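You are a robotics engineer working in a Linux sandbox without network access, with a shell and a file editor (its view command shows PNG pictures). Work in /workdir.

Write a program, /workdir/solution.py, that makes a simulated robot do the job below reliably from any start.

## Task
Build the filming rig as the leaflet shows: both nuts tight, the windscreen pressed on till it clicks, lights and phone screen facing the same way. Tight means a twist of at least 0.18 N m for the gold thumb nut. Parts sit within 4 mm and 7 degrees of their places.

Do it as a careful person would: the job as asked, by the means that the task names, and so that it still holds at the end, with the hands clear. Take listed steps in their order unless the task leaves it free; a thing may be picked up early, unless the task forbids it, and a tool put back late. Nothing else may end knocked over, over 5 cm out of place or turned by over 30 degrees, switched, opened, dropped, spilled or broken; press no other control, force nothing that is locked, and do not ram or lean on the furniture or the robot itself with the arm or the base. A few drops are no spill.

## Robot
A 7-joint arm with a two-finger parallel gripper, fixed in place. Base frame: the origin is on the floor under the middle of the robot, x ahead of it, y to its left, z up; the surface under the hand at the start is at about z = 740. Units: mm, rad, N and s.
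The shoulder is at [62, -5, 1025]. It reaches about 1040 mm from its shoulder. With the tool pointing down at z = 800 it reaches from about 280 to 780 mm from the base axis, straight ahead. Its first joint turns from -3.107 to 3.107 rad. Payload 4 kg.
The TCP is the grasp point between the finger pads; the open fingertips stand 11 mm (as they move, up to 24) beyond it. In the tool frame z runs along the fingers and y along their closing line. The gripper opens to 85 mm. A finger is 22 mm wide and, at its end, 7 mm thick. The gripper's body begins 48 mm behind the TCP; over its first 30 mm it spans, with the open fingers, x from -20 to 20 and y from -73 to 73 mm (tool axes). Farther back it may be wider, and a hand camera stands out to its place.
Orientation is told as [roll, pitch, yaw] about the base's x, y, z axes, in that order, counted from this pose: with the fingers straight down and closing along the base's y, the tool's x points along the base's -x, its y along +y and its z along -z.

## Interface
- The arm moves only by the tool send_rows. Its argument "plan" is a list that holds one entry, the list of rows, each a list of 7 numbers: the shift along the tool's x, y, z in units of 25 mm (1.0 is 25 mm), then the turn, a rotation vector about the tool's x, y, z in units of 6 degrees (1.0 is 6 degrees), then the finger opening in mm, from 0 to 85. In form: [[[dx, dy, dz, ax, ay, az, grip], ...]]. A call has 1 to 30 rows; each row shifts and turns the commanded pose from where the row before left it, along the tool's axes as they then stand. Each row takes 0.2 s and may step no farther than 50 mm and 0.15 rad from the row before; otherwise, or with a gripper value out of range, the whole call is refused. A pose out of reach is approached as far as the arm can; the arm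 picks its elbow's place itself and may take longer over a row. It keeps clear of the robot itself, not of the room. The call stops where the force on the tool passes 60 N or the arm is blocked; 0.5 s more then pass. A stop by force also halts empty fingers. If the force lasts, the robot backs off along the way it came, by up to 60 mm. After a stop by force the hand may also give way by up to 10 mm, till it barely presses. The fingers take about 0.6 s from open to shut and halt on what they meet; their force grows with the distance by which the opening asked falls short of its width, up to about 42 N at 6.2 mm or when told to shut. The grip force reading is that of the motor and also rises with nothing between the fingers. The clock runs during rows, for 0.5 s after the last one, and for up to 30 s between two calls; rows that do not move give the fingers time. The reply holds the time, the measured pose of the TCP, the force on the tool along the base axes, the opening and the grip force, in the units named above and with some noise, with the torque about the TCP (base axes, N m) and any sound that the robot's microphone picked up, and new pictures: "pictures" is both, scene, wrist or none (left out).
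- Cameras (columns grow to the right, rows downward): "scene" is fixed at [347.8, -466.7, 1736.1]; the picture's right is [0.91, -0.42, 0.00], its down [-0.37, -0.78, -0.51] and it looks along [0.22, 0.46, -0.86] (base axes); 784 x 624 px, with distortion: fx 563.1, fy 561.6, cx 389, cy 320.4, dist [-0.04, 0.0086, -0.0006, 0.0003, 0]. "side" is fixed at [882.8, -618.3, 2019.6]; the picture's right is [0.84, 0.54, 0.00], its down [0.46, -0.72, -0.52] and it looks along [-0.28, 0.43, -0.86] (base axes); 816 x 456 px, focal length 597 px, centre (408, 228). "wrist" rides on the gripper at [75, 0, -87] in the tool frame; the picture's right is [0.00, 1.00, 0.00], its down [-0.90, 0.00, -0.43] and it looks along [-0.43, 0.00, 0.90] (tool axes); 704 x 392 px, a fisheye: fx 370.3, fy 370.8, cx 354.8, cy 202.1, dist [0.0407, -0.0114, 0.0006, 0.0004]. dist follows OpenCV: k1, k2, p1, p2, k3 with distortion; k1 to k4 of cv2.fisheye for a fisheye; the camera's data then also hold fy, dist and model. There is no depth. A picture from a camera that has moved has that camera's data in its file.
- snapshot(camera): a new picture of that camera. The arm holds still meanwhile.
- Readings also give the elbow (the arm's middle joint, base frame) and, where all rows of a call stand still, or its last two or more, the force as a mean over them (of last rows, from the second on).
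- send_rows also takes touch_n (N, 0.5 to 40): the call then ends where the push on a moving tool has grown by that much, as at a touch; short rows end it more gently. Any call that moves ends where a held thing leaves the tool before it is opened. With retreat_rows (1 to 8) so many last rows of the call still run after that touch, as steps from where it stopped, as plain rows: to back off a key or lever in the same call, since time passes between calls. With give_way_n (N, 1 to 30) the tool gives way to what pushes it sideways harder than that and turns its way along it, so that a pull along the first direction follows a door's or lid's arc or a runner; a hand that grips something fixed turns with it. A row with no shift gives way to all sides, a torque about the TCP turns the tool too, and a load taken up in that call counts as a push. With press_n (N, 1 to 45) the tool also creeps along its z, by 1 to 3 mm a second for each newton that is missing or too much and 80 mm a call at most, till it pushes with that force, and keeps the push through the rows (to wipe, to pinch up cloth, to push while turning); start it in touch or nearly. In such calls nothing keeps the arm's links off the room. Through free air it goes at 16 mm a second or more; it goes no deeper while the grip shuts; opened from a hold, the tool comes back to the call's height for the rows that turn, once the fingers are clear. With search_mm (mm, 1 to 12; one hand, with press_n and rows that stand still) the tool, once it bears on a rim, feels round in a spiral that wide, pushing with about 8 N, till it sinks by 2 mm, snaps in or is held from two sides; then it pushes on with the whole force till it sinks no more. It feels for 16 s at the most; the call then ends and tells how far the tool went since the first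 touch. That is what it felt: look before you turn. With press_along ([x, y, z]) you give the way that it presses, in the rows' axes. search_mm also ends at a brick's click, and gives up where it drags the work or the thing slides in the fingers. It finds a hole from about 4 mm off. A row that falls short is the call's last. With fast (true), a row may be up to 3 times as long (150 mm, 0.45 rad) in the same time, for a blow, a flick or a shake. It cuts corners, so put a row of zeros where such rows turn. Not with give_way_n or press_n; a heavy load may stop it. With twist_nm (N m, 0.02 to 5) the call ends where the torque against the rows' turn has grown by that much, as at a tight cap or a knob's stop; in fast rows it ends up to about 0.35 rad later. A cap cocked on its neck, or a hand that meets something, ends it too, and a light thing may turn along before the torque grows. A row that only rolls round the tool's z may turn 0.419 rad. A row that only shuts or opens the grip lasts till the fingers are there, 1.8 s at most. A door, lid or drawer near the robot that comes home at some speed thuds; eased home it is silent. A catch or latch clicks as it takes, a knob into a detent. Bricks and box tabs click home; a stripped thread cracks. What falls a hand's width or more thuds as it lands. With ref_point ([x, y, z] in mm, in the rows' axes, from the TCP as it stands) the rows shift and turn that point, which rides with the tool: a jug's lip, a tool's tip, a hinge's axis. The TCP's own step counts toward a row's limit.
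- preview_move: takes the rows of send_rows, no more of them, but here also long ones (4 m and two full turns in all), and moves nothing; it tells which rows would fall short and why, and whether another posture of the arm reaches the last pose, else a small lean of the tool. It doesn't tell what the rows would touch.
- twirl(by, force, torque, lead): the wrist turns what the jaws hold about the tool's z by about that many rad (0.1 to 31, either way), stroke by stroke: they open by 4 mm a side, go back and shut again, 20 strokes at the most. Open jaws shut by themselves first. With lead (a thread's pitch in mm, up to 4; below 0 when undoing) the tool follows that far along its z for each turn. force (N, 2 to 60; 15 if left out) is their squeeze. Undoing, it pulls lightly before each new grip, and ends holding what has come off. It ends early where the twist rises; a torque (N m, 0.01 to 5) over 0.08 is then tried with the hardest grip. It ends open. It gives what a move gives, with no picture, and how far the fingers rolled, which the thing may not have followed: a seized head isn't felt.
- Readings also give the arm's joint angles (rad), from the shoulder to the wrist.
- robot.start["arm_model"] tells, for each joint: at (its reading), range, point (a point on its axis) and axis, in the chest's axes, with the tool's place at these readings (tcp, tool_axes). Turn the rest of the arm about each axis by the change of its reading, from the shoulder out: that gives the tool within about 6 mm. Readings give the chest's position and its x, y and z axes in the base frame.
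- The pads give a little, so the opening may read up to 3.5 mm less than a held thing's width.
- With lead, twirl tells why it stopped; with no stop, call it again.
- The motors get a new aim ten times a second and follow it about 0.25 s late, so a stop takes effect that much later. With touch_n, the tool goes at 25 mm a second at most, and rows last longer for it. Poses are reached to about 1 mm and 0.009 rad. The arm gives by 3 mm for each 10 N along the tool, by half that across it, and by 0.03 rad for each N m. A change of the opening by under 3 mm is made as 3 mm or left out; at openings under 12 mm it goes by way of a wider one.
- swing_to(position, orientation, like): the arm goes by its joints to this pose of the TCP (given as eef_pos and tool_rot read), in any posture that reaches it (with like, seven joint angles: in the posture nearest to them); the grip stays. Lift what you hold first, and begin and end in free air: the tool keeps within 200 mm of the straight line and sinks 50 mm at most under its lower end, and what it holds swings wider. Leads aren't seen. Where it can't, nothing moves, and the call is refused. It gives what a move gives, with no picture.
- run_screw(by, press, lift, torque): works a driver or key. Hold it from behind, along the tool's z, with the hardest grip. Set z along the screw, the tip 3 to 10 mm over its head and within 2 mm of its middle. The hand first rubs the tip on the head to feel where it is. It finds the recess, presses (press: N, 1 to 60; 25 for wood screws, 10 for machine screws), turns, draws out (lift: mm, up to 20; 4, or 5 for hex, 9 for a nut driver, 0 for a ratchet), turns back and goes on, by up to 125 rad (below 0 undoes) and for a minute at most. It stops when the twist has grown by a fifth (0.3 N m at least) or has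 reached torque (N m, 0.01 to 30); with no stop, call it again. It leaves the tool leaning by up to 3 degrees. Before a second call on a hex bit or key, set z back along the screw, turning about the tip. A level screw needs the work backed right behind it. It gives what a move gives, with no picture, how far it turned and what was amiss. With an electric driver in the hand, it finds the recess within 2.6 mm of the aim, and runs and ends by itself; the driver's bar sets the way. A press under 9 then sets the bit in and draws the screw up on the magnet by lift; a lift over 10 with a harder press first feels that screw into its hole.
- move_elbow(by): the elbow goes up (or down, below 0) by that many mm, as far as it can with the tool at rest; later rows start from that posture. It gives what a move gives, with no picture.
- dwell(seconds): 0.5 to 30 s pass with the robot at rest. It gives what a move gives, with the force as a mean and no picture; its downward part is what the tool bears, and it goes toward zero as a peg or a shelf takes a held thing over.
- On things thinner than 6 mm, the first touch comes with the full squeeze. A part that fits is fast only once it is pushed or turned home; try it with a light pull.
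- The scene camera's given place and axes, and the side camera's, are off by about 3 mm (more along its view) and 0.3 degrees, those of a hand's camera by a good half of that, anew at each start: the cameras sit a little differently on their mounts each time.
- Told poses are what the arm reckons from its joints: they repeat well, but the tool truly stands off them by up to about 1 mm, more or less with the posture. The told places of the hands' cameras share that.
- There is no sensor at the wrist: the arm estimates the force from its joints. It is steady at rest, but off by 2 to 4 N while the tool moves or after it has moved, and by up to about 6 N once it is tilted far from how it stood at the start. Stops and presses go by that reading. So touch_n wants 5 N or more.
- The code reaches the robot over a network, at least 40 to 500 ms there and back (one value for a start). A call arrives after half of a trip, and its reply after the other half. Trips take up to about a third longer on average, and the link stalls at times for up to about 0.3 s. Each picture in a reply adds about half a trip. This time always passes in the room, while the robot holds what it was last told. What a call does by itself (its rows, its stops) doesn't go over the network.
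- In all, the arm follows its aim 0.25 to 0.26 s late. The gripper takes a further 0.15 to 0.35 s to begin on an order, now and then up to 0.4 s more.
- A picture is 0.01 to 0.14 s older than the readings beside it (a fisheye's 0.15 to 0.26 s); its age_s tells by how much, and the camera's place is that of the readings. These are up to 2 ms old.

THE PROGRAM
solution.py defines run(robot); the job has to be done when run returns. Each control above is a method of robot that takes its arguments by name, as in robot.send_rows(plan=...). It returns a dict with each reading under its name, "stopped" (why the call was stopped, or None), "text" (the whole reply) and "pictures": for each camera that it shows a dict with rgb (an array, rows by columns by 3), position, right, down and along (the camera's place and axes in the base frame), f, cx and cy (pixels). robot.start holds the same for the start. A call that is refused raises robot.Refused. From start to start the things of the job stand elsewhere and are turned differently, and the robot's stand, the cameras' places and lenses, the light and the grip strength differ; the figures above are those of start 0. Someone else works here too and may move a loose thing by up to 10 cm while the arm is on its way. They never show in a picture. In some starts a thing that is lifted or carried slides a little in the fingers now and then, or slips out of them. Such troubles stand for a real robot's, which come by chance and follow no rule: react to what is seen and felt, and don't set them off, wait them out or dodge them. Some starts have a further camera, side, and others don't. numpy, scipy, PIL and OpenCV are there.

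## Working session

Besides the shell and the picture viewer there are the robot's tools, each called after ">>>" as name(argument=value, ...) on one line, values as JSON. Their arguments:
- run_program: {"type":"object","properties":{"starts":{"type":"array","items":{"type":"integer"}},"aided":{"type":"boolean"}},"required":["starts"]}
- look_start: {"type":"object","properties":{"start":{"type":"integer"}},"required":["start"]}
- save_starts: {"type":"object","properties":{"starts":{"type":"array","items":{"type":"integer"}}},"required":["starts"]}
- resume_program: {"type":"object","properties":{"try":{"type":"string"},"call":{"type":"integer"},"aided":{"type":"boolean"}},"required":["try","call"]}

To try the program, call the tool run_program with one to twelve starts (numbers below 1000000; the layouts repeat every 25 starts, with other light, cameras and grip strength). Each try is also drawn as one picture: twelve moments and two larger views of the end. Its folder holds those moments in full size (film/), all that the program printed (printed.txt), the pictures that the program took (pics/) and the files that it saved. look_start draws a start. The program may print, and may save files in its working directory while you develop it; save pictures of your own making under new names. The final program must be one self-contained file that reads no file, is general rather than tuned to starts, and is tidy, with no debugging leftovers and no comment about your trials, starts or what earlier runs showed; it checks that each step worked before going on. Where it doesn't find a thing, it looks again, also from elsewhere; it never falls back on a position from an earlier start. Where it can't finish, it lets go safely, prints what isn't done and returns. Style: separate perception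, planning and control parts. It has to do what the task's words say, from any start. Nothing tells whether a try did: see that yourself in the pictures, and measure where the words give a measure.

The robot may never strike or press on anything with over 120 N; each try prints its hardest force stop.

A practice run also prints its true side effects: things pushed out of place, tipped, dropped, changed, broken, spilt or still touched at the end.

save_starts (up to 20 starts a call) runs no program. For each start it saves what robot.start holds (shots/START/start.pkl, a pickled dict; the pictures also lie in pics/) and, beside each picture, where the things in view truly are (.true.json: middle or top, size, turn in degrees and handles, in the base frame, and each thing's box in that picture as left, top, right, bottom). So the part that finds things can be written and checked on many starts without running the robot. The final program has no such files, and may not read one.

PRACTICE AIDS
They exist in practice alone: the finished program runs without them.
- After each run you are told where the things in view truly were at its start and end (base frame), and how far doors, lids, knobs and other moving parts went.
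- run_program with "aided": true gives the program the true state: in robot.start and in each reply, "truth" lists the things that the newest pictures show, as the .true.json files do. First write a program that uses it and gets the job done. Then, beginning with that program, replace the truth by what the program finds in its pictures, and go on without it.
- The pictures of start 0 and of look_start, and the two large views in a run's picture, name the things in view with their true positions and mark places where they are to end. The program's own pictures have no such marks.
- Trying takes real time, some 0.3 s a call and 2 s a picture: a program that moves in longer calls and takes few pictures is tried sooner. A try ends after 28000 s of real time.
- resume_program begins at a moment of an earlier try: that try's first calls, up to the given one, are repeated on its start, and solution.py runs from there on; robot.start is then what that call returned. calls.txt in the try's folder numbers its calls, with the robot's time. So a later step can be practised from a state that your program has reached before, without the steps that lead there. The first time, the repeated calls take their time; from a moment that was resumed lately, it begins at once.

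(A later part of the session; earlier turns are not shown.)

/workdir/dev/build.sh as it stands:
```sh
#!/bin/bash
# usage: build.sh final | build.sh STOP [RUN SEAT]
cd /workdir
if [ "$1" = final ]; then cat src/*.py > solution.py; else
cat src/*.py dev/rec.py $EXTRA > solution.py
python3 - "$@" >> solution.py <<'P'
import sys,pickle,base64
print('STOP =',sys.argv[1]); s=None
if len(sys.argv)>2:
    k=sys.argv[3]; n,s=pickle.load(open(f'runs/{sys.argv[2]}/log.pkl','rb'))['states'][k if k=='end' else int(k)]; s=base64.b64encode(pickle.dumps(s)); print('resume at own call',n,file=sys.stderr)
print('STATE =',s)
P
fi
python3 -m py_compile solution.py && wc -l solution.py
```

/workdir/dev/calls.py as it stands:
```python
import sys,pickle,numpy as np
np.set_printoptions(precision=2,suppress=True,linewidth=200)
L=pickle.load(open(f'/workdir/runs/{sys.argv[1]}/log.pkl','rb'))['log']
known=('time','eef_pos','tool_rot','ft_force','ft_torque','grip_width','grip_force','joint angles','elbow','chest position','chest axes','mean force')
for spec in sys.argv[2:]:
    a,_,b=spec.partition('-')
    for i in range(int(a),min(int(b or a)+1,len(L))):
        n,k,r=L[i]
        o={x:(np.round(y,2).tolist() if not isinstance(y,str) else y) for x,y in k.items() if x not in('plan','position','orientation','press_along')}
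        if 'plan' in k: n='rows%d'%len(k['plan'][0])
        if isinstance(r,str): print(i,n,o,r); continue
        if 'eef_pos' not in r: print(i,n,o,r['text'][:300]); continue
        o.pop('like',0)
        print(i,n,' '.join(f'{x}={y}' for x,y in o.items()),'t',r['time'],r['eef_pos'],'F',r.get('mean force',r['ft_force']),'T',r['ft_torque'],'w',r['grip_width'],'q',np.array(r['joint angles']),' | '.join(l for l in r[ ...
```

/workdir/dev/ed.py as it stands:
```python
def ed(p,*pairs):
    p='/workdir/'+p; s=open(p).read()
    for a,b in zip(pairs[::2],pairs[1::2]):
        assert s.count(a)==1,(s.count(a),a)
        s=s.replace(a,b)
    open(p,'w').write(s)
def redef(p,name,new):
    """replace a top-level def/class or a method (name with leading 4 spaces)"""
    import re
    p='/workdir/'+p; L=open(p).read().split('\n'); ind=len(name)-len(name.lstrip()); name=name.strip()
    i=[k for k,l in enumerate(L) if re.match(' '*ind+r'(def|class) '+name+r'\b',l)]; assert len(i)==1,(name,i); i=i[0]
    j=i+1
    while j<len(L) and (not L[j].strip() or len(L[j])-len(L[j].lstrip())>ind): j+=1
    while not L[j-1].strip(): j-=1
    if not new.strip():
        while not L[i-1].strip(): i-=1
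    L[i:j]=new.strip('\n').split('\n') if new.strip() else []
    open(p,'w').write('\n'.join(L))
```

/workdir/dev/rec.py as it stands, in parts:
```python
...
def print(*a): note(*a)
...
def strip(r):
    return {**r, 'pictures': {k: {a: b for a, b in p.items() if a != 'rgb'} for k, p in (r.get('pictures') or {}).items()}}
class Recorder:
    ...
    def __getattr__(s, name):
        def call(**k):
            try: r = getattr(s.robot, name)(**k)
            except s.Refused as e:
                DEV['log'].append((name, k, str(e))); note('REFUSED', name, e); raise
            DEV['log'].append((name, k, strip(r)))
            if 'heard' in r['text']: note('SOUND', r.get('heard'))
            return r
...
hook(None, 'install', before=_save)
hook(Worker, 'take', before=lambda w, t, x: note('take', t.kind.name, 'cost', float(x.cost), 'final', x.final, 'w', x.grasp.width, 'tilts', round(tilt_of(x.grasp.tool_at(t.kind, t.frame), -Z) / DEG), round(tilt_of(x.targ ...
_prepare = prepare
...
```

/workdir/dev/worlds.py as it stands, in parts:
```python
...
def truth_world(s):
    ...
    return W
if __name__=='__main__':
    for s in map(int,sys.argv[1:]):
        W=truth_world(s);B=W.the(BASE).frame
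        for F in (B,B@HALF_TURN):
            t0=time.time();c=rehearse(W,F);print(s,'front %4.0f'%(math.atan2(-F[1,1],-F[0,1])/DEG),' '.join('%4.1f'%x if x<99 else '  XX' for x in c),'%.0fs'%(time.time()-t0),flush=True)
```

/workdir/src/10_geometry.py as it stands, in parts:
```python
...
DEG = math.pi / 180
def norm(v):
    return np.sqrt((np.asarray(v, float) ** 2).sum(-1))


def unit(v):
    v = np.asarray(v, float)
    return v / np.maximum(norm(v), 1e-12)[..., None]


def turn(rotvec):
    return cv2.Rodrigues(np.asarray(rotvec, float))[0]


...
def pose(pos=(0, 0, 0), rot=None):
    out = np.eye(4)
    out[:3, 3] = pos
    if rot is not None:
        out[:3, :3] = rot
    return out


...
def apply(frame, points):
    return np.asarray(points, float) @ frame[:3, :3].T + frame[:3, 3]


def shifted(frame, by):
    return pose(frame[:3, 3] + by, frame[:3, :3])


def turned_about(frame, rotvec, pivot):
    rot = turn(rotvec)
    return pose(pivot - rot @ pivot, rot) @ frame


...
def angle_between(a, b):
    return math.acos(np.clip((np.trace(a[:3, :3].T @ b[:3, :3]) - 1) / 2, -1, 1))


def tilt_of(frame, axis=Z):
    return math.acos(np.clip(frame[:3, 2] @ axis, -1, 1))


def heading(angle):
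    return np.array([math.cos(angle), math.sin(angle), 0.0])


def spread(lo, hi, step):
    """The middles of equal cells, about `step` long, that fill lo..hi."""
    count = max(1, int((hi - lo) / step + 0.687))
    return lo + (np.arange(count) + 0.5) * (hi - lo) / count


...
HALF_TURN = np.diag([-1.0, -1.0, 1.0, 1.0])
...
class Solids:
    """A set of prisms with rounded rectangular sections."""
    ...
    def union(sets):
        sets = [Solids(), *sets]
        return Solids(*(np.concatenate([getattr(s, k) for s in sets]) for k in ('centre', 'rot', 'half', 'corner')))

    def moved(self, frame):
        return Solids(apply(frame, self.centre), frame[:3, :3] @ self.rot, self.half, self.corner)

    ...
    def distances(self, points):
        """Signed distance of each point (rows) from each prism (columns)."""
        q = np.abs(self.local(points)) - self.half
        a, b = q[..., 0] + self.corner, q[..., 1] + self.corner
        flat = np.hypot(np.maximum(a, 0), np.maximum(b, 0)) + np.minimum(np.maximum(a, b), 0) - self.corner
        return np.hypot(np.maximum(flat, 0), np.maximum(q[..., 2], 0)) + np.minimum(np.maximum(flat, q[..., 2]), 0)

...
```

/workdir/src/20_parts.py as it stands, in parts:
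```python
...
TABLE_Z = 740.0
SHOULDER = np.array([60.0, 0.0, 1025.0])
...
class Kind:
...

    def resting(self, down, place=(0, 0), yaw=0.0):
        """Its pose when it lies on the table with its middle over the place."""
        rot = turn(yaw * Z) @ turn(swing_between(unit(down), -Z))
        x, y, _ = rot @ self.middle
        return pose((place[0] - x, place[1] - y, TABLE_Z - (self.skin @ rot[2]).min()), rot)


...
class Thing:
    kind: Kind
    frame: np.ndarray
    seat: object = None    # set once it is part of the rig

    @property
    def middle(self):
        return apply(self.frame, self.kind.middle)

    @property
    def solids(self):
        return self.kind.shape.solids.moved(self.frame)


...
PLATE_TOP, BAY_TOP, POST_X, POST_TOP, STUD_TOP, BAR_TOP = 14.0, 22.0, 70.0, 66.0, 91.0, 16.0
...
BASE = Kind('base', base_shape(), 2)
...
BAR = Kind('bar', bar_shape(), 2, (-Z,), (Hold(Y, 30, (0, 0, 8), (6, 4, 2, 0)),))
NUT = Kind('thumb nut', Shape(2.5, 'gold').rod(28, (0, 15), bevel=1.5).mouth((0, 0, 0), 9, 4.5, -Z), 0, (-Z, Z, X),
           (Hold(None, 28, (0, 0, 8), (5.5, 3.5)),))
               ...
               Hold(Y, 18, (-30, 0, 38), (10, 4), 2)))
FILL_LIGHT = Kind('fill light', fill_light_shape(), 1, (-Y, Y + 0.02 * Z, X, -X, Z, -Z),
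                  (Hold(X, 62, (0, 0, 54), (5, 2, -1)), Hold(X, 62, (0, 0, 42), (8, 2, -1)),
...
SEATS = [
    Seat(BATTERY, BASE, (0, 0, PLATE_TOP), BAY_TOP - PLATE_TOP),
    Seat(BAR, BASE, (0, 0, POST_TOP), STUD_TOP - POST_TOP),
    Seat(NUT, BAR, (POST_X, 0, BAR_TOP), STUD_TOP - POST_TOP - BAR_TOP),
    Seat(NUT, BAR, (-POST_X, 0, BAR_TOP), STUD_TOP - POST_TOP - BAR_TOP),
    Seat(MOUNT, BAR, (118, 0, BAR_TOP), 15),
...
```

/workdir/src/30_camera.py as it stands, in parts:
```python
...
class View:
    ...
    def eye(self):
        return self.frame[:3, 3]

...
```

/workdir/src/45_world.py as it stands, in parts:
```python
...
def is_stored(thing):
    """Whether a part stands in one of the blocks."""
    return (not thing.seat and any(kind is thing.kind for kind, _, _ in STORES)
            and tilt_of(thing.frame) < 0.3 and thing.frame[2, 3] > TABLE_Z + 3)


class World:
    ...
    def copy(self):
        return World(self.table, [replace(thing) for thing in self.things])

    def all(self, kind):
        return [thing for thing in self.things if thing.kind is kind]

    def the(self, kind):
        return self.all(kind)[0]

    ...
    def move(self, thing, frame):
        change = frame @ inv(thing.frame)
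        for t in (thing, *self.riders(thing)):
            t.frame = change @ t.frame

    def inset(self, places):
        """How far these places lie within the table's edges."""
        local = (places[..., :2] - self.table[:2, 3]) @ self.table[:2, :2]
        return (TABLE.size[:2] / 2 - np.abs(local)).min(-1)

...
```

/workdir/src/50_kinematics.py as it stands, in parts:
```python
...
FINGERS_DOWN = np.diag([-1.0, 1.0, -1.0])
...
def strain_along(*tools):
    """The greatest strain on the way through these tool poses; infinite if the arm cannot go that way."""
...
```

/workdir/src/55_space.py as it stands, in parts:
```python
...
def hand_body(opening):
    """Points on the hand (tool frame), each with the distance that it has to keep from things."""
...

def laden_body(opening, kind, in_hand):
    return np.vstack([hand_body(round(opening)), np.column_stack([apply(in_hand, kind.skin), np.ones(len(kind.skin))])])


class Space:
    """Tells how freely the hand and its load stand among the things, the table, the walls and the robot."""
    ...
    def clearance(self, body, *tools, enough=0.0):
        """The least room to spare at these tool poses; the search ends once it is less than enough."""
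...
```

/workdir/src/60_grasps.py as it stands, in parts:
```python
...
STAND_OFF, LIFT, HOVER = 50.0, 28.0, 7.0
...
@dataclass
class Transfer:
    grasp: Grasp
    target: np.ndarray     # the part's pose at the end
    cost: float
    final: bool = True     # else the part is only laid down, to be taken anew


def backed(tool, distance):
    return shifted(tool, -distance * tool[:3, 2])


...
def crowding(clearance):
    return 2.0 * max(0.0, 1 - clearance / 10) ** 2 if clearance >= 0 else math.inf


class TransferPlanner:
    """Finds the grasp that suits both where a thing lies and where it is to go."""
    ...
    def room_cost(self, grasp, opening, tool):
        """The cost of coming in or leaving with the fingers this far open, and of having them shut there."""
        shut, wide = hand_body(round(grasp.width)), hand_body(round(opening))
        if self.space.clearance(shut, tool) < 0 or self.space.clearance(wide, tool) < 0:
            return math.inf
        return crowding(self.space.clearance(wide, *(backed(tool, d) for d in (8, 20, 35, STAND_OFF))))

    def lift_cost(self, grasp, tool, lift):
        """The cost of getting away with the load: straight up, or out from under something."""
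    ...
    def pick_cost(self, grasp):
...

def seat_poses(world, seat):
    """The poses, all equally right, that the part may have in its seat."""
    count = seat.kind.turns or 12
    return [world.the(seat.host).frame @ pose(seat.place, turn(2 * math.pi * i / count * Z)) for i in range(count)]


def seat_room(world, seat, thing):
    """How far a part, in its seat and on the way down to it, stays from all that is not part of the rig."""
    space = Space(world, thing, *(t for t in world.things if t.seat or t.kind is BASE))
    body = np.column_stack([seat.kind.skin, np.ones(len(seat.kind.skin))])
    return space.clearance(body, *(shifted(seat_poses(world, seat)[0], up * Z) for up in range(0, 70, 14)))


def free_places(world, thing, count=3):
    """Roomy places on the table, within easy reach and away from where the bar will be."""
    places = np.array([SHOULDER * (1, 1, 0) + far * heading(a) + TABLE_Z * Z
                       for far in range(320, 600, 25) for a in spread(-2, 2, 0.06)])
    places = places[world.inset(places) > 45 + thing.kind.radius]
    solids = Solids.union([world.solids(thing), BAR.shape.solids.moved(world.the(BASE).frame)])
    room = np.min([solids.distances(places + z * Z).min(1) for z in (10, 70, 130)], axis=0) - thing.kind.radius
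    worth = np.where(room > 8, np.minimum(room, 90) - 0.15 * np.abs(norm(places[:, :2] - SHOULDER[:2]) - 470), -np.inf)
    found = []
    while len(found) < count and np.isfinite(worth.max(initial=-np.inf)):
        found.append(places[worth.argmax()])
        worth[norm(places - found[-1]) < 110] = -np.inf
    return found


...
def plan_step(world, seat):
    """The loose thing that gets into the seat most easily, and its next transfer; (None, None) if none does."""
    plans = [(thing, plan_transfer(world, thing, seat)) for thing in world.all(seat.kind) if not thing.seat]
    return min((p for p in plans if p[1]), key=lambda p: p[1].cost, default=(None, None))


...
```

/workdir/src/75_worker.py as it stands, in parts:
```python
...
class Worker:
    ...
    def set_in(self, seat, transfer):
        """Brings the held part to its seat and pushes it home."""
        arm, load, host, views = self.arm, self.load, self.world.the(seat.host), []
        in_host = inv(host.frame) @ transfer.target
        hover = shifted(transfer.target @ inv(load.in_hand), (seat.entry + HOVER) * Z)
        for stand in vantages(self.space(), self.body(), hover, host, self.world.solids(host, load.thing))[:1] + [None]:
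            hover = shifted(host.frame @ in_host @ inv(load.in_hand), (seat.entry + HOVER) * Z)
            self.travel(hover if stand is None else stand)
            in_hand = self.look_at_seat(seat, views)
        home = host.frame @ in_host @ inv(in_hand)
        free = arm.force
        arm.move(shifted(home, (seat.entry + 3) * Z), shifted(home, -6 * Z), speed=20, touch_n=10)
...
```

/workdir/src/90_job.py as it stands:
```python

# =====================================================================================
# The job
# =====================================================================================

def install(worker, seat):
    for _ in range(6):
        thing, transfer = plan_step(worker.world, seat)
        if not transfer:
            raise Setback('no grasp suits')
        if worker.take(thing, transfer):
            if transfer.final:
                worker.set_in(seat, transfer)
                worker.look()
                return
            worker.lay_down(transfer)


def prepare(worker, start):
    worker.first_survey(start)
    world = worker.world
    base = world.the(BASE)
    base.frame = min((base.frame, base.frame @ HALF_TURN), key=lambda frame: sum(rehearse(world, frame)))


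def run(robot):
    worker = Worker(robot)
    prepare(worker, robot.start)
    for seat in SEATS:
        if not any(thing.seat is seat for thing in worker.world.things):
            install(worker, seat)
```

```bash
cd /workdir; ls -l --time-style=full-iso runs/012_start0/pics | awk '{print $7,$9}' | grep png | sed -n '1p;8p;20p;40p'; python3 dev/calls.py 012_start0 11-14 27-41 79-84 100-104 | sed 's/joints allow a turn about the tool.s z of//' | cut -c1-250; nproc; uptime
```

```text
00:00:00.000000000 000_scene.png
00:00:00.000000000 018_wrist.png
00:00:00.000000000 074_wrist.png
11 rows2 pictures=wrist t 23.7 [415.6, -51.1, 1056.0] F [-1.88, -1.02, -0.21] T [0.24, -0.36, 0.18] w 85.2 q [-0.13 -0.22  0.01  2.16  0.    0.67  0.  ] : [0.524, -4.538]
12 swing_to {'like': [-0.67, -0.22, 0.0, 2.15, 0.0, 0.67, -0.0]} it found no way there; nothing moved
13 rows10  t 27.0 [341.8, -221.8, 1056.4] F [0.4, -0.9, -1.3] T [0.24, -0.24, 0.14] w 85.2 q [-0.23 -0.25  0.35  2.17  0.19  0.69 -0.19] : [0.0, -4.538]
14 rows2 pictures=wrist t 28.2 [342.0, -221.6, 1056.3] F [0.39, -0.87, -1.6] T [0.23, -0.2, 0.14] w 85.2 q [-0.23 -0.25  0.34  2.17  0.19  0.69 -0.2 ] : [0.0, -4.538]
27 rows7 touch_n=14 t 85.0 [480.1, 475.6, 771.1] F [-1.4, -2.5, 0.5] T [0.44, -0.2, 0.26] w 62.4 q [ 0.97  0.93  0.07  1.36  0.2   0.67 -0.89] : [2.967, -4.538]
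28 rows2  t 87.0 [479.5, 475.9, 771.7] F [-1.36, -2.34, 0.62] T [0.51, -0.25, 0.3] w 46.0 q [ 0.97  0.93  0.07  1.36  0.2   0.67 -0.89] : [2.967, -4.538]
29 rows5  t 88.9 [479.9, 476.1, 799.1] F [-0.7, -1.8, -2.4] T [0.35, -0.19, -0.02] w 46.0 q [ 0.96  0.89  0.06  1.35  0.19  0.73 -0.88] : [2.967, -4.538]
30 rows4  t 90.6 [479.6, 476.2, 899.9] F [-0.3, -0.8, -2.6] T [0.14, -0.13, 0.05] w 46.0 q [ 0.96  0.76  0.04  1.25  0.18  0.95 -0.83] : [2.967, -4.363]
31 swing_to  t 93.1 [515.9, 188.6, 899.4] F [0.9, -2.0, -0.8] T [0.37, 0.15, 0.2] w 46.0 q [ 0.45  0.45  0.    1.83  0.15  0.63 -0.48] 
32 rows2  t 94.3 [515.7, 188.3, 839.3] F [-0.6, -1.6, -1.3] T [0.13, -0.03, 0.24] w 46.0 q [ 0.47  0.55  0.03  1.91  0.18  0.45 -0.51] : [3.665, -4.538]
33 rows2 pictures=wrist t 95.5 [515.9, 188.4, 839.5] F [-0.48, -1.65, -1.24] T [0.13, -0.01, 0.24] w 46.0 q [ 0.47  0.55  0.03  1.9   0.17  0.45 -0.51] : [3.665, -4.538]
34 rows3  t 97.3 [510.9, 259.0, 798.9] F [0.0, -2.0, -2.3] T [0.48, -0.12, 0.16] w 46.0 q [ 0.66  0.68  0.09  1.83  0.18  0.41 -0.66] : [3.491, -4.538]
35 rows2 pictures=wrist t 98.5 [510.8, 258.6, 799.2] F [0.26, -1.91, -2.13] T [0.41, -0.04, 0.18] w 46.0 q [ 0.66  0.68  0.09  1.83  0.18  0.41 -0.66] : [3.491, -4.538]
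36 rows9 touch_n=10 t 101.1 [511.8, 259.2, 790.3] F [-0.2, -1.6, -1.2] T [0.2, -0.38, 0.38] w 46.0 q [ 0.66  0.7   0.1   1.84  0.18  0.38 -0.67] : [3.491, -4.538] | stopped in row 8: the force on the tool changed by as much as was asked; the commande
37 rows3 press_n=15 search_mm=3 t 118.6 [510.9, 258.9, 785.5] F [-0.73, -2.29, 7.16] T [0.21, -0.41, 0.5] w 46.0 q [ 0.69  0.7   0.13  1.87  0.18  0.33 -0.68] : [3.491, -4.712] | the tool went since the first touch: [-0.8, -0.1, -4.8]
38 rows6 touch_n=15 t 120.5 [511.0, 258.9, 785.3] F [0.6, -2.6, -2.5] T [0.5, -0.38, 0.34] w 46.0 q [ 0.69  0.7   0.13  1.87  0.17  0.34 -0.68] : [3.491, -4.712] | stopped in row 5: the force on the tool changed by as much as was asked; the commanded
39 rows1  t 121.5 [511.0, 258.9, 785.3] F [0.66, -2.69, -0.66] T [0.19, 0.07, 0.19] w 46.0 q [ 0.69  0.7   0.13  1.87  0.17  0.34 -0.68] : [3.491, -4.712]
40 rows2  t 123.1 [511.0, 258.9, 785.4] F [0.85, -2.47, -0.58] T [0.35, 0.02, 0.41] w 54.3 q [ 0.69  0.7   0.13  1.87  0.17  0.34 -0.68] : [3.491, -4.712]
41 rows4  t 124.7 [497.3, 258.6, 833.4] F [-1.1, -2.7, -1.0] T [0.39, -0.27, 0.06] w 54.3 q [ 0.71  0.59  0.13  1.87  0.17  0.44 -0.67] : [3.491, -4.538]
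79 rows9 touch_n=10 t 203.4 [585.9, 265.8, 856.1] F [-1.9, -1.5, 0.2] T [0.12, -0.17, 0.11] w 27.2 q [ 0.51  0.82  0.04  1.23  0.02  1.08 -1.42] : [2.269, -5.061] | stopped in row 8: the force on the tool changed by as much as was asked; the commande
80 twirl by=31 force=20 torque=0.3 lead=1.25 t 265.5 [587.1, 266.2, 852.8] F [0.27, -1.36, -0.75] T [0.11, 0.08, 0.11] w 41.2 q [ 0.83  0.91  0.7   1.24 -0.54  1.17 -2.98] fingers rolled: 14.486 | strokes: 6
81 twirl by=31 force=20 torque=0.3 lead=1.25 t 338.8 [586.4, 265.8, 850.7] F [0.31, -4.0, -1.06] T [0.46, 0.06, 0.08] w 41.2 q [ 0.81  0.9   0.67  1.25 -0.52  1.16 -2.82] fingers rolled: 15.533 | strokes: 6
82 twirl by=31 force=20 torque=0.3 lead=1.25 t 392.0 [586.4, 266.0, 848.8] F [-1.58, -4.46, 0.43] T [0.66, -0.36, 0.02] w 41.2 q [ 0.53  0.84  0.07  1.23 -0.01  1.08 -0.67] fingers rolled: 7.854 | strokes: 5 | stopped: the twist at the wrist rose to 
83 rows2  t 393.4 [586.4, 266.1, 848.9] F [-1.58, -4.44, 0.36] T [0.64, -0.38, 0.02] w 36.4 q [ 0.53  0.84  0.07  1.23 -0.01  1.08 -0.67] : [2.967, -4.363]
84 rows4  t 395.0 [585.1, 268.1, 899.7] F [0.7, -1.7, -1.1] T [0.13, 0.01, 0.03] w 36.4 q [ 0.53  0.78  0.07  1.17 -0.01  1.19 -0.67] : [2.793, -4.189]
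100 rows9 touch_n=10 t 426.5 [448.2, 252.7, 856.0] F [-0.5, -1.8, -1.0] T [0.28, -0.24, 0.12] w 26.8 q [ 0.58  0.58  0.01  1.72 -0.01  0.84 -0.98] : [2.967, -5.061] | stopped in row 6: the force on the tool changed by as much as was asked; the comman
101 twirl by=31 force=20 torque=0.3 lead=1.25 t 488.7 [446.7, 252.9, 852.6] F [-1.83, -1.54, -0.85] T [0.26, -0.3, 0.13] w 41.2 q [ 1.1   0.7   0.83  1.76 -0.61  0.96 -3.07] fingers rolled: 15.184 | strokes: 6
102 twirl by=31 force=20 torque=0.3 lead=1.25 t 561.5 [446.5, 253.0, 850.2] F [-0.73, -2.59, -2.02] T [0.26, -0.13, 0.13] w 41.2 q [ 1.1   0.71  0.84  1.75 -0.62  0.98 -3.07] fingers rolled: 15.708 | strokes: 6
103 twirl by=31 force=20 torque=0.3 lead=1.25 t 611.9 [447.1, 252.9, 848.8] F [-0.08, -2.35, -1.07] T [0.27, 0.08, 0.06] w 41.2 q [ 0.51  0.6  -0.1   1.73  0.07  0.82 -0.24] fingers rolled: 6.964 | strokes: 5 | stopped: the twist at the wrist rose to
104 rows2  t 613.3 [447.1, 252.9, 848.8] F [0.01, -2.42, -1.11] T [0.31, 0.06, 0.06] w 36.4 q [ 0.51  0.6  -0.1   1.73  0.07  0.82 -0.24] : [3.84, -4.189]
2
 12:49:25 up  2:49,  0 users,  load average: 0.01, 0.02, 0.08
```

```bash
cd /workdir; export OMP_NUM_THREADS=1 OPENBLAS_NUM_THREADS=1; python3 - <<'E'
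exec(open('/workdir/dev/ed.py').read())
redef('src/60_grasps.py','Transfer','''
class Target:
    frame: np.ndarray      # the part's pose at the end
    seat: Seat = None      # without one, the part is only set on the table, to be taken anew
    cost: float = 0.0      # of all that remains to be done with it


@dataclass
class Transfer:
    grasp: Grasp
    target: Target
    cost: float
''')
redef('src/60_grasps.py','    best','''
    def best(self, targets, bound=math.inf):
        """The cheapest transfer to one of the targets, if there is one that costs less than the bound."""
        best, slack = None, 0.1
        for base_cost, pick_tool, grasps in self.picks if targets else []:
            if base_cost + min(target.cost for target in targets) + slack >= bound:
                break
            places = []
            for target in targets:
                tool = target.frame @ grasps[0].hand
                tilt, drop = tilt_of(tool, -Z), HOVER + (target.seat.entry if target.seat else 15)
                cost = base_cost + target.cost + 1.6 * tilt ** 2
                if tilt <= (3 if target.seat and self.kind is NUT else 62) * DEG and cost + slack < bound:
                    cost += strain_along(shifted(tool, drop * Z), tool, backed(tool, STAND_OFF))
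                    places.append((cost + 0.05 * angle_between(pick_tool, tool), target, drop))
            for (cost, target, drop), grasp in itertools.product(sorted(places, key=lambda p: p[0]), grasps):
                cost += grasp.cost - grasps[0].cost
                if cost + slack < bound and cost + self.pick_cost(grasp) < bound:
                    tool = target.frame @ grasp.hand
                    cost += self.pick_cost(grasp) + self.room_cost(grasp, grasp.release, tool)
                    if cost < bound and self.lift_cost(grasp, tool, drop) == 0:
                        best, bound = Transfer(grasp, target, cost), cost
                    slack += 0.03 * (best is not None)
        return best
''')
s=open('/workdir/src/60_grasps.py').read(); open('/workdir/src/60_grasps.py','w').write(s[:s.index('\n\ndef seat_poses')])
ed('src/20_parts.py','''    def resting(self''','''    @property
    def stands(self):
        """Whether the first of its ways to rest on the table is about upright."""
        return unit(self.downs[0])[2] < -0.8

    def resting(self''','(-Y, Y + 0.02 * Z, X, -X, Z, -Z)','(-Z, -Y, Y + 0.02 * Z, X, -X, Z)')
ed('src/45_world.py','''    def all(self, kind):''','''    def with_moved(self, thing, frame):
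        """A copy in which the thing stands at this frame, and the thing's counterpart in it."""
        world = self.copy()
        twin = world.things[self.things.index(thing)]
        world.move(twin, frame)
        return world, twin

    def loose(self, kind):
        return [thing for thing in self.all(kind) if not thing.seat]

    def open_seats(self):
        return [seat for seat in SEATS if not any(thing.seat is seat for thing in self.things)]

    def all(self, kind):''')
E
cat > src/65_steps.py <<'E'

# =====================================================================================
# Planning: the steps of the build
# =====================================================================================

REGRASP, FAILED = 3.5, 100.0
DRAG_LEVER, DRAG_GRIP = 100.0, 72.0


def seat_targets(world, seat):
    """The poses, all equally right, that the part may have in its seat."""
    count, host = seat.kind.turns or 12, world.the(seat.host)
    return [Target(host.frame @ pose(seat.place, turn(2 * math.pi * i / count * Z)), seat) for i in range(count)]


def seat_room(world, seat):
    """How far a part, in its seat and on the way down to it, stays from all that is not part of the rig.
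    For a nut, the hand that turns it counts too."""
    space = Space(world, *(t for t in world.things if t.seat or t.kind in (BASE, seat.kind)))
    frames = [target.frame for target in seat_targets(world, seat)]
    if seat.kind is NUT:
        return space.clearance(hand_body(42), *(frame @ pose(26 * Z, FINGERS_DOWN) for frame in frames))
    return space.clearance(part_body(seat.kind), *(shifted(frames[0], up * Z) for up in range(0, 70, 14)))


def free_places(world, thing, count=3):
    """Roomy places on the table, within easy reach and away from where the bar will be."""
    places = np.array([SHOULDER * (1, 1, 0) + far * heading(a) + TABLE_Z * Z
                       for far in range(320, 650, 25) for a in spread(-2, 2, 0.06)])
    places = places[world.inset(places) > 45 + thing.kind.radius]
    solids = Solids.union([world.solids(thing), BAR.shape.solids.moved(world.the(BASE).frame)])
    room = np.min([solids.distances(places + z * Z).min(1) for z in (10, 70, 130)], axis=0) - thing.kind.radius
    worth = np.where(room > 8, np.minimum(room, 90) - 0.15 * np.abs(norm(places[:, :2] - SHOULDER[:2]) - 470), -np.inf)
    found = []
    while len(found) < count and np.isfinite(worth.max(initial=-np.inf)):
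        found.append(places[worth.argmax()])
        worth[norm(places - found[-1]) < 110] = -np.inf
    return found


def resting_poses(kind, down, place):
    return [kind.resting(down, place, yaw) for yaw in spread(0, 2 * math.pi, math.pi / 4)]


def relays(world, thing, frames, onward, bound):
    """Those of the poses on the table from which the thing can go on to one of the onward targets."""
    found = []
    for frame in frames:
        second = TransferPlanner(*world.with_moved(thing, frame)).best(onward, bound - REGRASP)
        if second:
            rolls = [0] if thing.kind.turns or tilt_of(frame) < 0.1 else spread(0, 2 * math.pi, math.pi / 6)
            found += [Target(frame @ pose(rot=turn(a * Z)), cost=second.cost + REGRASP) for a in rolls]
            bound = min(bound, second.cost + REGRASP + 2)
    return found


def plan_transfer(world, thing, seat=None):
    """The next transfer that brings a thing toward its seat, or (without one) toward standing at a free place.
    Where that takes more than one grasp, the thing is first stood up or laid down handier."""
    kind, planner = thing.kind, TransferPlanner(world, thing)
    onward = seat_targets(world, seat) if seat else []
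    best = planner.best(onward)
    if is_stored(thing) or (best and best.cost < REGRASP + 1.5):
        return best
    places = free_places(world, thing)
    for rank, place in enumerate(places if kind.stands else []):
        frames = resting_poses(kind, kind.downs[0], place)
        standing = (relays(world, thing, frames, onward[:kind.turns or 12], FAILED) if seat
                    else [Target(frame, cost=REGRASP) for frame in frames])
        onward += [replace(target, cost=target.cost + 0.2 * rank) for target in standing]
    best = planner.best(onward)
    lying = sorted(kind.downs[kind.stands:], key=lambda down: thing.frame[2, :3] @ unit(down))
    for down, place in itertools.product(lying, places):
        bound = best.cost if best else FAILED
        if bound < 2 * REGRASP + 3:
            break
        better = planner.best(relays(world, thing, resting_poses(kind, down, place), onward, bound), bound)
        if better or best:
            return better or best
    return best


def plan_step(world, seat):
    """The loose thing that gets into the seat most easily, and its next transfer; (None, None) if none does."""
    plans = [(thing, plan_transfer(world, thing, seat)) for thing in world.loose(seat.kind)]
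    return min((p for p in plans if p[1]), key=lambda p: p[1].cost, default=(None, None))


def rehearse(world, base_frame, bound=math.inf):
    """What each step of the build would cost with the base at this pose, and which things lie awkwardly for it.
    Ends early once the sum passes the bound."""
    trial, costs, awkward = world.with_moved(world.the(BASE), base_frame)[0], [], []
    for seat in trial.open_seats():
        targets, spare = seat_targets(trial, seat), trial.loose(seat.kind)
        limit = FAILED if is_stored(spare[0]) else REGRASP + 2
        plans = [(TransferPlanner(trial, thing).best(targets, limit), thing) for thing in spare]
        cost, thing = min(((plan.cost if plan else FAILED, thing) for plan, thing in plans), key=lambda pair: pair[0])
        if cost == FAILED and not is_stored(thing):
            awkward.append(world.things[trial.things.index(thing)])
            frames = [f for place in free_places(trial, thing, 2) for f in resting_poses(thing.kind, thing.kind.downs[0], place)]
            cost = min((target.cost + 2 for target in relays(trial, thing, frames[::3], targets, FAILED)), default=FAILED)
        costs.append(min(cost + 2 * crowding(seat_room(trial, seat) / 1.5 - 2), FAILED))
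        thing.frame, thing.seat = targets[0].frame, seat
        if sum(costs) > bound:
            break
    return costs, awkward


@dataclass
class Drag:
    """The base is drawn along by one post: it slides lengthwise, and turns about its other end."""
    side: int
    angle: float
    slide: float

    def base_at(self, frame, share=1.0):
        pivot = apply(frame, -self.side * DRAG_LEVER * X)
        return turned_about(frame @ pose(share * self.slide * X), share * self.angle * Z, pivot)

    def tools(self, frame, yaw):
        hand = pose((self.side * POST_X, 0, DRAG_GRIP), turn(yaw * Z) @ FINGERS_DOWN)
        return [self.base_at(frame, share) @ hand for share in np.linspace(0, 1, 7)]


def drag_path(world, drag):
    """The tool's poses for a drag, or None if the base or the hand has no room for it."""
    base = world.the(BASE)
    space = Space(world, base)
    if space.clearance(part_body(BASE), *(drag.base_at(base.frame, share) for share in (0.3, 0.6, 1, 1.1))) < 4:
        return None
    paths = [drag.tools(base.frame, yaw) for yaw in (0, math.pi)]
    paths = [path for path in paths if strain_along(*path) < math.inf and space.clearance(hand_body(40), *path) > 4]
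    return min(paths, key=lambda path: strain_along(*path), default=None)


def rig_has_room(world, base_frame):
    trial = world.with_moved(world.the(BASE), base_frame)[0]
    for seat in trial.open_seats():
        if seat_room(trial, seat) < 4:
            return False
        thing = trial.loose(seat.kind)[0]
        thing.frame, thing.seat = seat_targets(trial, seat)[0].frame, seat
    return True


def plan_site(world, first_frame):
    """Chooses which way the rig faces and whether the base is first drawn a little aside, staying near its first pose.
    Gives the base's present pose with that facing, the drag or None, and the things that will lie awkwardly."""
    now = world.the(BASE).frame
    drags = [Drag(side, angle * DEG, slide) for side in (1, -1) for angle in (0, 8, -8, 16, -16, 23, -23)
             for slide in (0, 15, -15, 28, -28, 40, -40) if angle or slide]
    options = [(0.0, None)] + sorted(((3 + 4 * abs(d.angle) + 0.03 * abs(d.slide), d) for d in drags), key=lambda o: o[0])
    best, bound, slack = None, math.inf, 0.0
    for effort, drag in options:
        frame = drag.base_at(now) if drag else now
        turned = math.asin(abs(frame[:3, 0] @ first_frame[:3, 1]))
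        if effort + 9 + slack > bound:
            break
        if drag and (norm(frame[:3, 3] - first_frame[:3, 3]) > 44 or turned > 25 * DEG or not drag_path(world, drag)):
            continue
        for facing in (np.eye(4), HALF_TURN):
            if not drag or rig_has_room(world, frame @ facing):
                costs, awkward = rehearse(world, frame @ facing, bound - effort)
                if effort + sum(costs) < bound:
                    best, bound = (facing, drag, awkward), effort + sum(costs)
                slack += 0.5 * (bound < FAILED)
    return best
E
python3 - <<'E'
exec(open('/workdir/dev/ed.py').read())
redef('src/55_space.py','laden_body','''
def part_body(kind, frame=np.eye(4)):
    return np.column_stack([apply(frame, kind.skin), np.ones(len(kind.skin))])


def laden_body(opening, kind, in_hand):
    return np.vstack([hand_body(round(opening)), part_body(kind, in_hand)])
''')
s=open('/workdir/dev/worlds.py').read()
s=s[:s.index("if __name__")]+'''if __name__=='__main__':
    for s in map(int,sys.argv[1:]):
        W=truth_world(s);b=W.the(BASE);t0=time.time()
        facing,drag,awk=plan_site(W,b.frame);t1=time.time()
        b.frame=F=(drag.base_at(b.frame) if drag else b.frame)@facing;c=rehearse(W,F)[0];out=''
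        for t in awk:
            out+=' | '+t.kind.name
            for _ in range(3):
                x=plan_transfer(W,t);out+=' %.1f'%x.cost if x else ' NONE'
                if not x: break
                t.frame=x.target.frame
                if tilt_of(t.frame)<.7: break
        print(s,'front %4.0f'%(math.atan2(-F[1,1],-F[0,1])/DEG),' '.join('%3.1f'%x if x<99 else ' XX' for x in c),'%.0f+%.0fs'%(t1-t0,time.time()-t1),drag and (drag.side,round(drag.angle/DEG),drag.slide) or '',out,flush=True)
'''
open('/workdir/dev/worlds.py','w').write(s)
E
seq 0 24 | timeout 570 xargs -P2 -n1 python3 dev/worlds.py 2>&1 | sort -n
```

```text
                   ~~~~~~~~~~^^^^^^^^^^^^^^
                   ~~~~~~~~~~^^^^^^^^^^^^^^
                   ~~~~~~~~~~^^^^^^^^^^^^^^
                   ~~~~~~~~~~^^^^^^^^^^^^^^
                   ~~~~~~~~~~^^^^^^^^^^^^^^
                   ~~~~~~~~~~^^^^^^^^^^^^^^
                   ~~~~~~~~~~^^^^^^^^^^^^^^
                   ~~~~~~~~~~^^^^^^^^^^^^^^
                   ~~~~~~~~~~^^^^^^^^^^^^^^
                   ~~~~~~~~~~^^^^^^^^^^^^^^
                   ~~~~~~~~~~^^^^^^^^^^^^^^
                   ~~~~~~~~~~^^^^^^^^^^^^^^
                   ~~~~~~~~~~^^^^^^^^^^^^^^
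                   ~~~~~~~~~~^^^^^^^^^^^^^^
                   ~~~~~~~~~~^^^^^^^^^^^^^^
                   ~~~~~~~~~~^^^^^^^^^^^^^^
                   ~~~~~~~~~~^^^^^^^^^^^^^^
                   ~~~~~~~~~~^^^^^^^^^^^^^^
                   ~~~~~~~~~~^^^^^^^^^^^^^^
    lying = sorted(kind.downs[kind.stands:], key=lambda down: thing.frame[2, :3] @ unit(down))
    lying = sorted(kind.downs[kind.stands:], key=lambda down: thing.frame[2, :3] @ unit(down))
    lying = sorted(kind.downs[kind.stands:], key=lambda down: thing.frame[2, :3] @ unit(down))
    lying = sorted(kind.downs[kind.stands:], key=lambda down: thing.frame[2, :3] @ unit(down))
    lying = sorted(kind.downs[kind.stands:], key=lambda down: thing.frame[2, :3] @ unit(down))
    lying = sorted(kind.downs[kind.stands:], key=lambda down: thing.frame[2, :3] @ unit(down))
    lying = sorted(kind.downs[kind.stands:], key=lambda down: thing.frame[2, :3] @ unit(down))
    lying = sorted(kind.downs[kind.stands:], key=lambda down: thing.frame[2, :3] @ unit(down))
    lying = sorted(kind.downs[kind.stands:], key=lambda down: thing.frame[2, :3] @ unit(down))
    lying = sorted(kind.downs[kind.stands:], key=lambda down: thing.frame[2, :3] @ unit(down))
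    lying = sorted(kind.downs[kind.stands:], key=lambda down: thing.frame[2, :3] @ unit(down))
    lying = sorted(kind.downs[kind.stands:], key=lambda down: thing.frame[2, :3] @ unit(down))
    lying = sorted(kind.downs[kind.stands:], key=lambda down: thing.frame[2, :3] @ unit(down))
    lying = sorted(kind.downs[kind.stands:], key=lambda down: thing.frame[2, :3] @ unit(down))
    lying = sorted(kind.downs[kind.stands:], key=lambda down: thing.frame[2, :3] @ unit(down))
    lying = sorted(kind.downs[kind.stands:], key=lambda down: thing.frame[2, :3] @ unit(down))
    lying = sorted(kind.downs[kind.stands:], key=lambda down: thing.frame[2, :3] @ unit(down))
    lying = sorted(kind.downs[kind.stands:], key=lambda down: thing.frame[2, :3] @ unit(down))
    lying = sorted(kind.downs[kind.stands:], key=lambda down: thing.frame[2, :3] @ unit(down))
    x=plan_transfer(W,t);out+=' %.1f'%x.cost if x else ' NONE'
    x=plan_transfer(W,t);out+=' %.1f'%x.cost if x else ' NONE'
    x=plan_transfer(W,t);out+=' %.1f'%x.cost if x else ' NONE'
    x=plan_transfer(W,t);out+=' %.1f'%x.cost if x else ' NONE'
    x=plan_transfer(W,t);out+=' %.1f'%x.cost if x else ' NONE'
    x=plan_transfer(W,t);out+=' %.1f'%x.cost if x else ' NONE'
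    x=plan_transfer(W,t);out+=' %.1f'%x.cost if x else ' NONE'
    x=plan_transfer(W,t);out+=' %.1f'%x.cost if x else ' NONE'
    x=plan_transfer(W,t);out+=' %.1f'%x.cost if x else ' NONE'
    x=plan_transfer(W,t);out+=' %.1f'%x.cost if x else ' NONE'
    x=plan_transfer(W,t);out+=' %.1f'%x.cost if x else ' NONE'
    x=plan_transfer(W,t);out+=' %.1f'%x.cost if x else ' NONE'
    x=plan_transfer(W,t);out+=' %.1f'%x.cost if x else ' NONE'
    x=plan_transfer(W,t);out+=' %.1f'%x.cost if x else ' NONE'
    x=plan_transfer(W,t);out+=' %.1f'%x.cost if x else ' NONE'
    x=plan_transfer(W,t);out+=' %.1f'%x.cost if x else ' NONE'
    x=plan_transfer(W,t);out+=' %.1f'%x.cost if x else ' NONE'
    x=plan_transfer(W,t);out+=' %.1f'%x.cost if x else ' NONE'
    x=plan_transfer(W,t);out+=' %.1f'%x.cost if x else ' NONE'
  File "/workdir/dev/worlds.py", line 35, in <module>
  File "/workdir/dev/worlds.py", line 35, in <module>
  File "/workdir/dev/worlds.py", line 35, in <module>
  File "/workdir/dev/worlds.py", line 35, in <module>
  File "/workdir/dev/worlds.py", line 35, in <module>
  File "/workdir/dev/worlds.py", line 35, in <module>
  File "/workdir/dev/worlds.py", line 35, in <module>
  File "/workdir/dev/worlds.py", line 35, in <module>
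  File "/workdir/dev/worlds.py", line 35, in <module>
  File "/workdir/dev/worlds.py", line 35, in <module>
  File "/workdir/dev/worlds.py", line 35, in <module>
  File "/workdir/dev/worlds.py", line 35, in <module>
  File "/workdir/dev/worlds.py", line 35, in <module>
  File "/workdir/dev/worlds.py", line 35, in <module>
  File "/workdir/dev/worlds.py", line 35, in <module>
  File "/workdir/dev/worlds.py", line 35, in <module>
  File "/workdir/dev/worlds.py", line 35, in <module>
  File "/workdir/dev/worlds.py", line 35, in <module>
  File "/workdir/dev/worlds.py", line 35, in <module>
  File "/workdir/src/65_steps.py", line 72, in plan_transfer
  File "/workdir/src/65_steps.py", line 72, in plan_transfer
  File "/workdir/src/65_steps.py", line 72, in plan_transfer
  File "/workdir/src/65_steps.py", line 72, in plan_transfer
  File "/workdir/src/65_steps.py", line 72, in plan_transfer
  File "/workdir/src/65_steps.py", line 72, in plan_transfer
  File "/workdir/src/65_steps.py", line 72, in plan_transfer
  File "/workdir/src/65_steps.py", line 72, in plan_transfer
  File "/workdir/src/65_steps.py", line 72, in plan_transfer
  File "/workdir/src/65_steps.py", line 72, in plan_transfer
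  File "/workdir/src/65_steps.py", line 72, in plan_transfer
  File "/workdir/src/65_steps.py", line 72, in plan_transfer
  File "/workdir/src/65_steps.py", line 72, in plan_transfer
  File "/workdir/src/65_steps.py", line 72, in plan_transfer
  File "/workdir/src/65_steps.py", line 72, in plan_transfer
  File "/workdir/src/65_steps.py", line 72, in plan_transfer
  File "/workdir/src/65_steps.py", line 72, in plan_transfer
  File "/workdir/src/65_steps.py", line 72, in plan_transfer
  File "/workdir/src/65_steps.py", line 72, in plan_transfer
0 front   95 0.4 0.1 0.0 0.0 1.3 2.6 0.1 0.2 0.1 0.6 0.1 0.1 0.4 3+1s  
Traceback (most recent call last):
Traceback (most recent call last):
Traceback (most recent call last):
Traceback (most recent call last):
Traceback (most recent call last):
Traceback (most recent call last):
Traceback (most recent call last):
Traceback (most recent call last):
Traceback (most recent call last):
Traceback (most recent call last):
Traceback (most recent call last):
Traceback (most recent call last):
Traceback (most recent call last):
Traceback (most recent call last):
Traceback (most recent call last):
Traceback (most recent call last):
Traceback (most recent call last):
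Traceback (most recent call last):
Traceback (most recent call last):
TypeError: slice indices must be integers or None or have an __index__ method
TypeError: slice indices must be integers or None or have an __index__ method
TypeError: slice indices must be integers or None or have an __index__ method
TypeError: slice indices must be integers or None or have an __index__ method
TypeError: slice indices must be integers or None or have an __index__ method
TypeError: slice indices must be integers or None or have an __index__ method
TypeError: slice indices must be integers or None or have an __index__ method
TypeError: slice indices must be integers or None or have an __index__ method
TypeError: slice indices must be integers or None or have an __index__ method
TypeError: slice indices must be integers or None or have an __index__ method
TypeError: slice indices must be integers or None or have an __index__ method
TypeError: slice indices must be integers or None or have an __index__ method
TypeError: slice indices must be integers or None or have an __index__ method
TypeError: slice indices must be integers or None or have an __index__ method
TypeError: slice indices must be integers or None or have an __index__ method
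TypeError: slice indices must be integers or None or have an __index__ method
TypeError: slice indices must be integers or None or have an __index__ method
TypeError: slice indices must be integers or None or have an __index__ method
TypeError: slice indices must be integers or None or have an __index__ method
```

```bash
cd /workdir; export OMP_NUM_THREADS=1 OPENBLAS_NUM_THREADS=1; sed -i 's/return unit(self.downs\[0\])\[2\] < -0.8/return bool(unit(self.downs[0])[2] < -0.8)/' src/20_parts.py
python3 - <<'E'
exec(open('/workdir/dev/ed.py').read())
s=open('/workdir/src/75_worker.py').read().replace('transfer.target','transfer.target.frame'); open('/workdir/src/75_worker.py','w').write(s)
ed('src/90_job.py','if transfer.final:','if transfer.target.seat:',"key=lambda frame: sum(rehearse(world, frame)))","key=lambda frame: sum(rehearse(world, frame)[0]))")
ed('dev/rec.py',"'final', x.final,","'final', bool(x.target.seat),","x.target @","x.target.frame @",
"            try: r = getattr","            t0 = _time.time()\n            try: r = getattr","DEV['log'].append((name, k, strip(r)))","DEV['log'].append((name, k, dict(strip(r), real=_time.time() - t0)))")
E
dev/build.sh 99 012_start0 5; (seq 0 24 | xargs -P2 -n1 python3 dev/worlds.py > tmp/w.txt 2>&1 &)
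```

```text
1985 solution.py
resume at own call 144
```

>>> resume_program(try="012_start0", call=144, aided=true)

```text
refused: call: 1 to 143 in that try
```

```bash
cd /workdir; sort -n tmp/w.txt | uniq | head -40; cat runs/013*/notes.txt | cut -c1-130 | grep -v "^chest\|^elbow"
```

```text
cat: 'runs/013*/notes.txt': No such file or directory
```

>>> resume_program(try="012_start0", call=143, aided=true)

```text
start 0: the program ran to its end; ended at 1117 s after 190 calls; force stops 0; side effects: none; picture: runs/013_start0/film.png
truly, at the start (base frame, mm): filming rig base middle [517.0, 259.0, 786.0], turned -175.0 degrees; white battery pack middle [485.0, 478.0, 752.0], turned 11.0 degrees; pink rig bar middle [707.0, 116.0, 748.0], turned -87.0 degrees; stand ring light middle [597.0, -315.0, 827.0], turned -180.0 degrees; blue phone cradle middle [460.0, -249.0, 773.0], turned 67.0 degrees; grey fill light middle [493.0, -2.0, 751.0], turned -13.0 degrees; red microphone mount middle [675.0, -370.0, 760.0], turned -107.0 degrees; black pop shield middle [597.0, -45.0, 806.0], turned -180.0 degrees; purple phone middle [602.0, 494.0, 814.0], turned 17.0 degrees; yellow light filter middle [622.0, 427.0, 780.0], turned 17.0 degrees; silver pencil microphone middle [635.0, 383.0, 797.0], turned 17.0 degrees; gold thumb nut middle [660.0, -162.0, 747.0], turned 88.0 degrees; gold thumb nut middle [708.0, -176.0, 747.0], turned -169.0 degrees; orange windscreen middle [654.0, 560.0, 760.0], turned -175.0 degrees
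truly, at the end (base frame, mm): filming rig base middle [517.0, 259.0, 786.0], turned -175.0 degrees; white battery pack middle [517.0, 259.0, 766.0], turned 6.0 degrees; pink rig bar middle [518.0, 259.0, 814.0], turned -175.0 degrees; stand ring light middle [341.0, 244.0, 887.0], turned 5.0 degrees; blue phone cradle middle [518.0, 259.0, 840.0], turned -175.0 degrees; grey fill light middle [695.0, 275.0, 847.0], turned 5.0 degrees; red microphone mount middle [637.0, 254.0, 837.0], turned 5.0 degrees; black pop shield middle [608.0, 217.0, 767.0], turned -177.0 degrees; purple phone middle [517.0, 259.0, 912.0], turned -175.0 degrees; yellow light filter middle [695.0, 269.0, 879.0], turned 5.0 degrees; silver pencil microphone middle [635.0, 270.0, 889.0], turned 6.0 degrees; gold thumb nut middle [448.0, 253.0, 829.0], turned 81.0 degrees; gold thumb nut middle [587.0, 266.0, 829.0], turned -167.0 degrees; orange windscreen middle [635.0, 271.0, 937.0], turned -144.0 degrees; slotted block middle [619.0, 436.0, 752.0], turned 107.0 degrees; filming rig leaflet middle [872.0, 46.0, 873.0], turned -82.0 degrees
[185] windscreen short -3.6 [-0.19  0.66] [ 0.8  -1.07  4.33]
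[186]    press [-0.09  0.46 -9.2 ] [0.7  0.13 2.73] None
```

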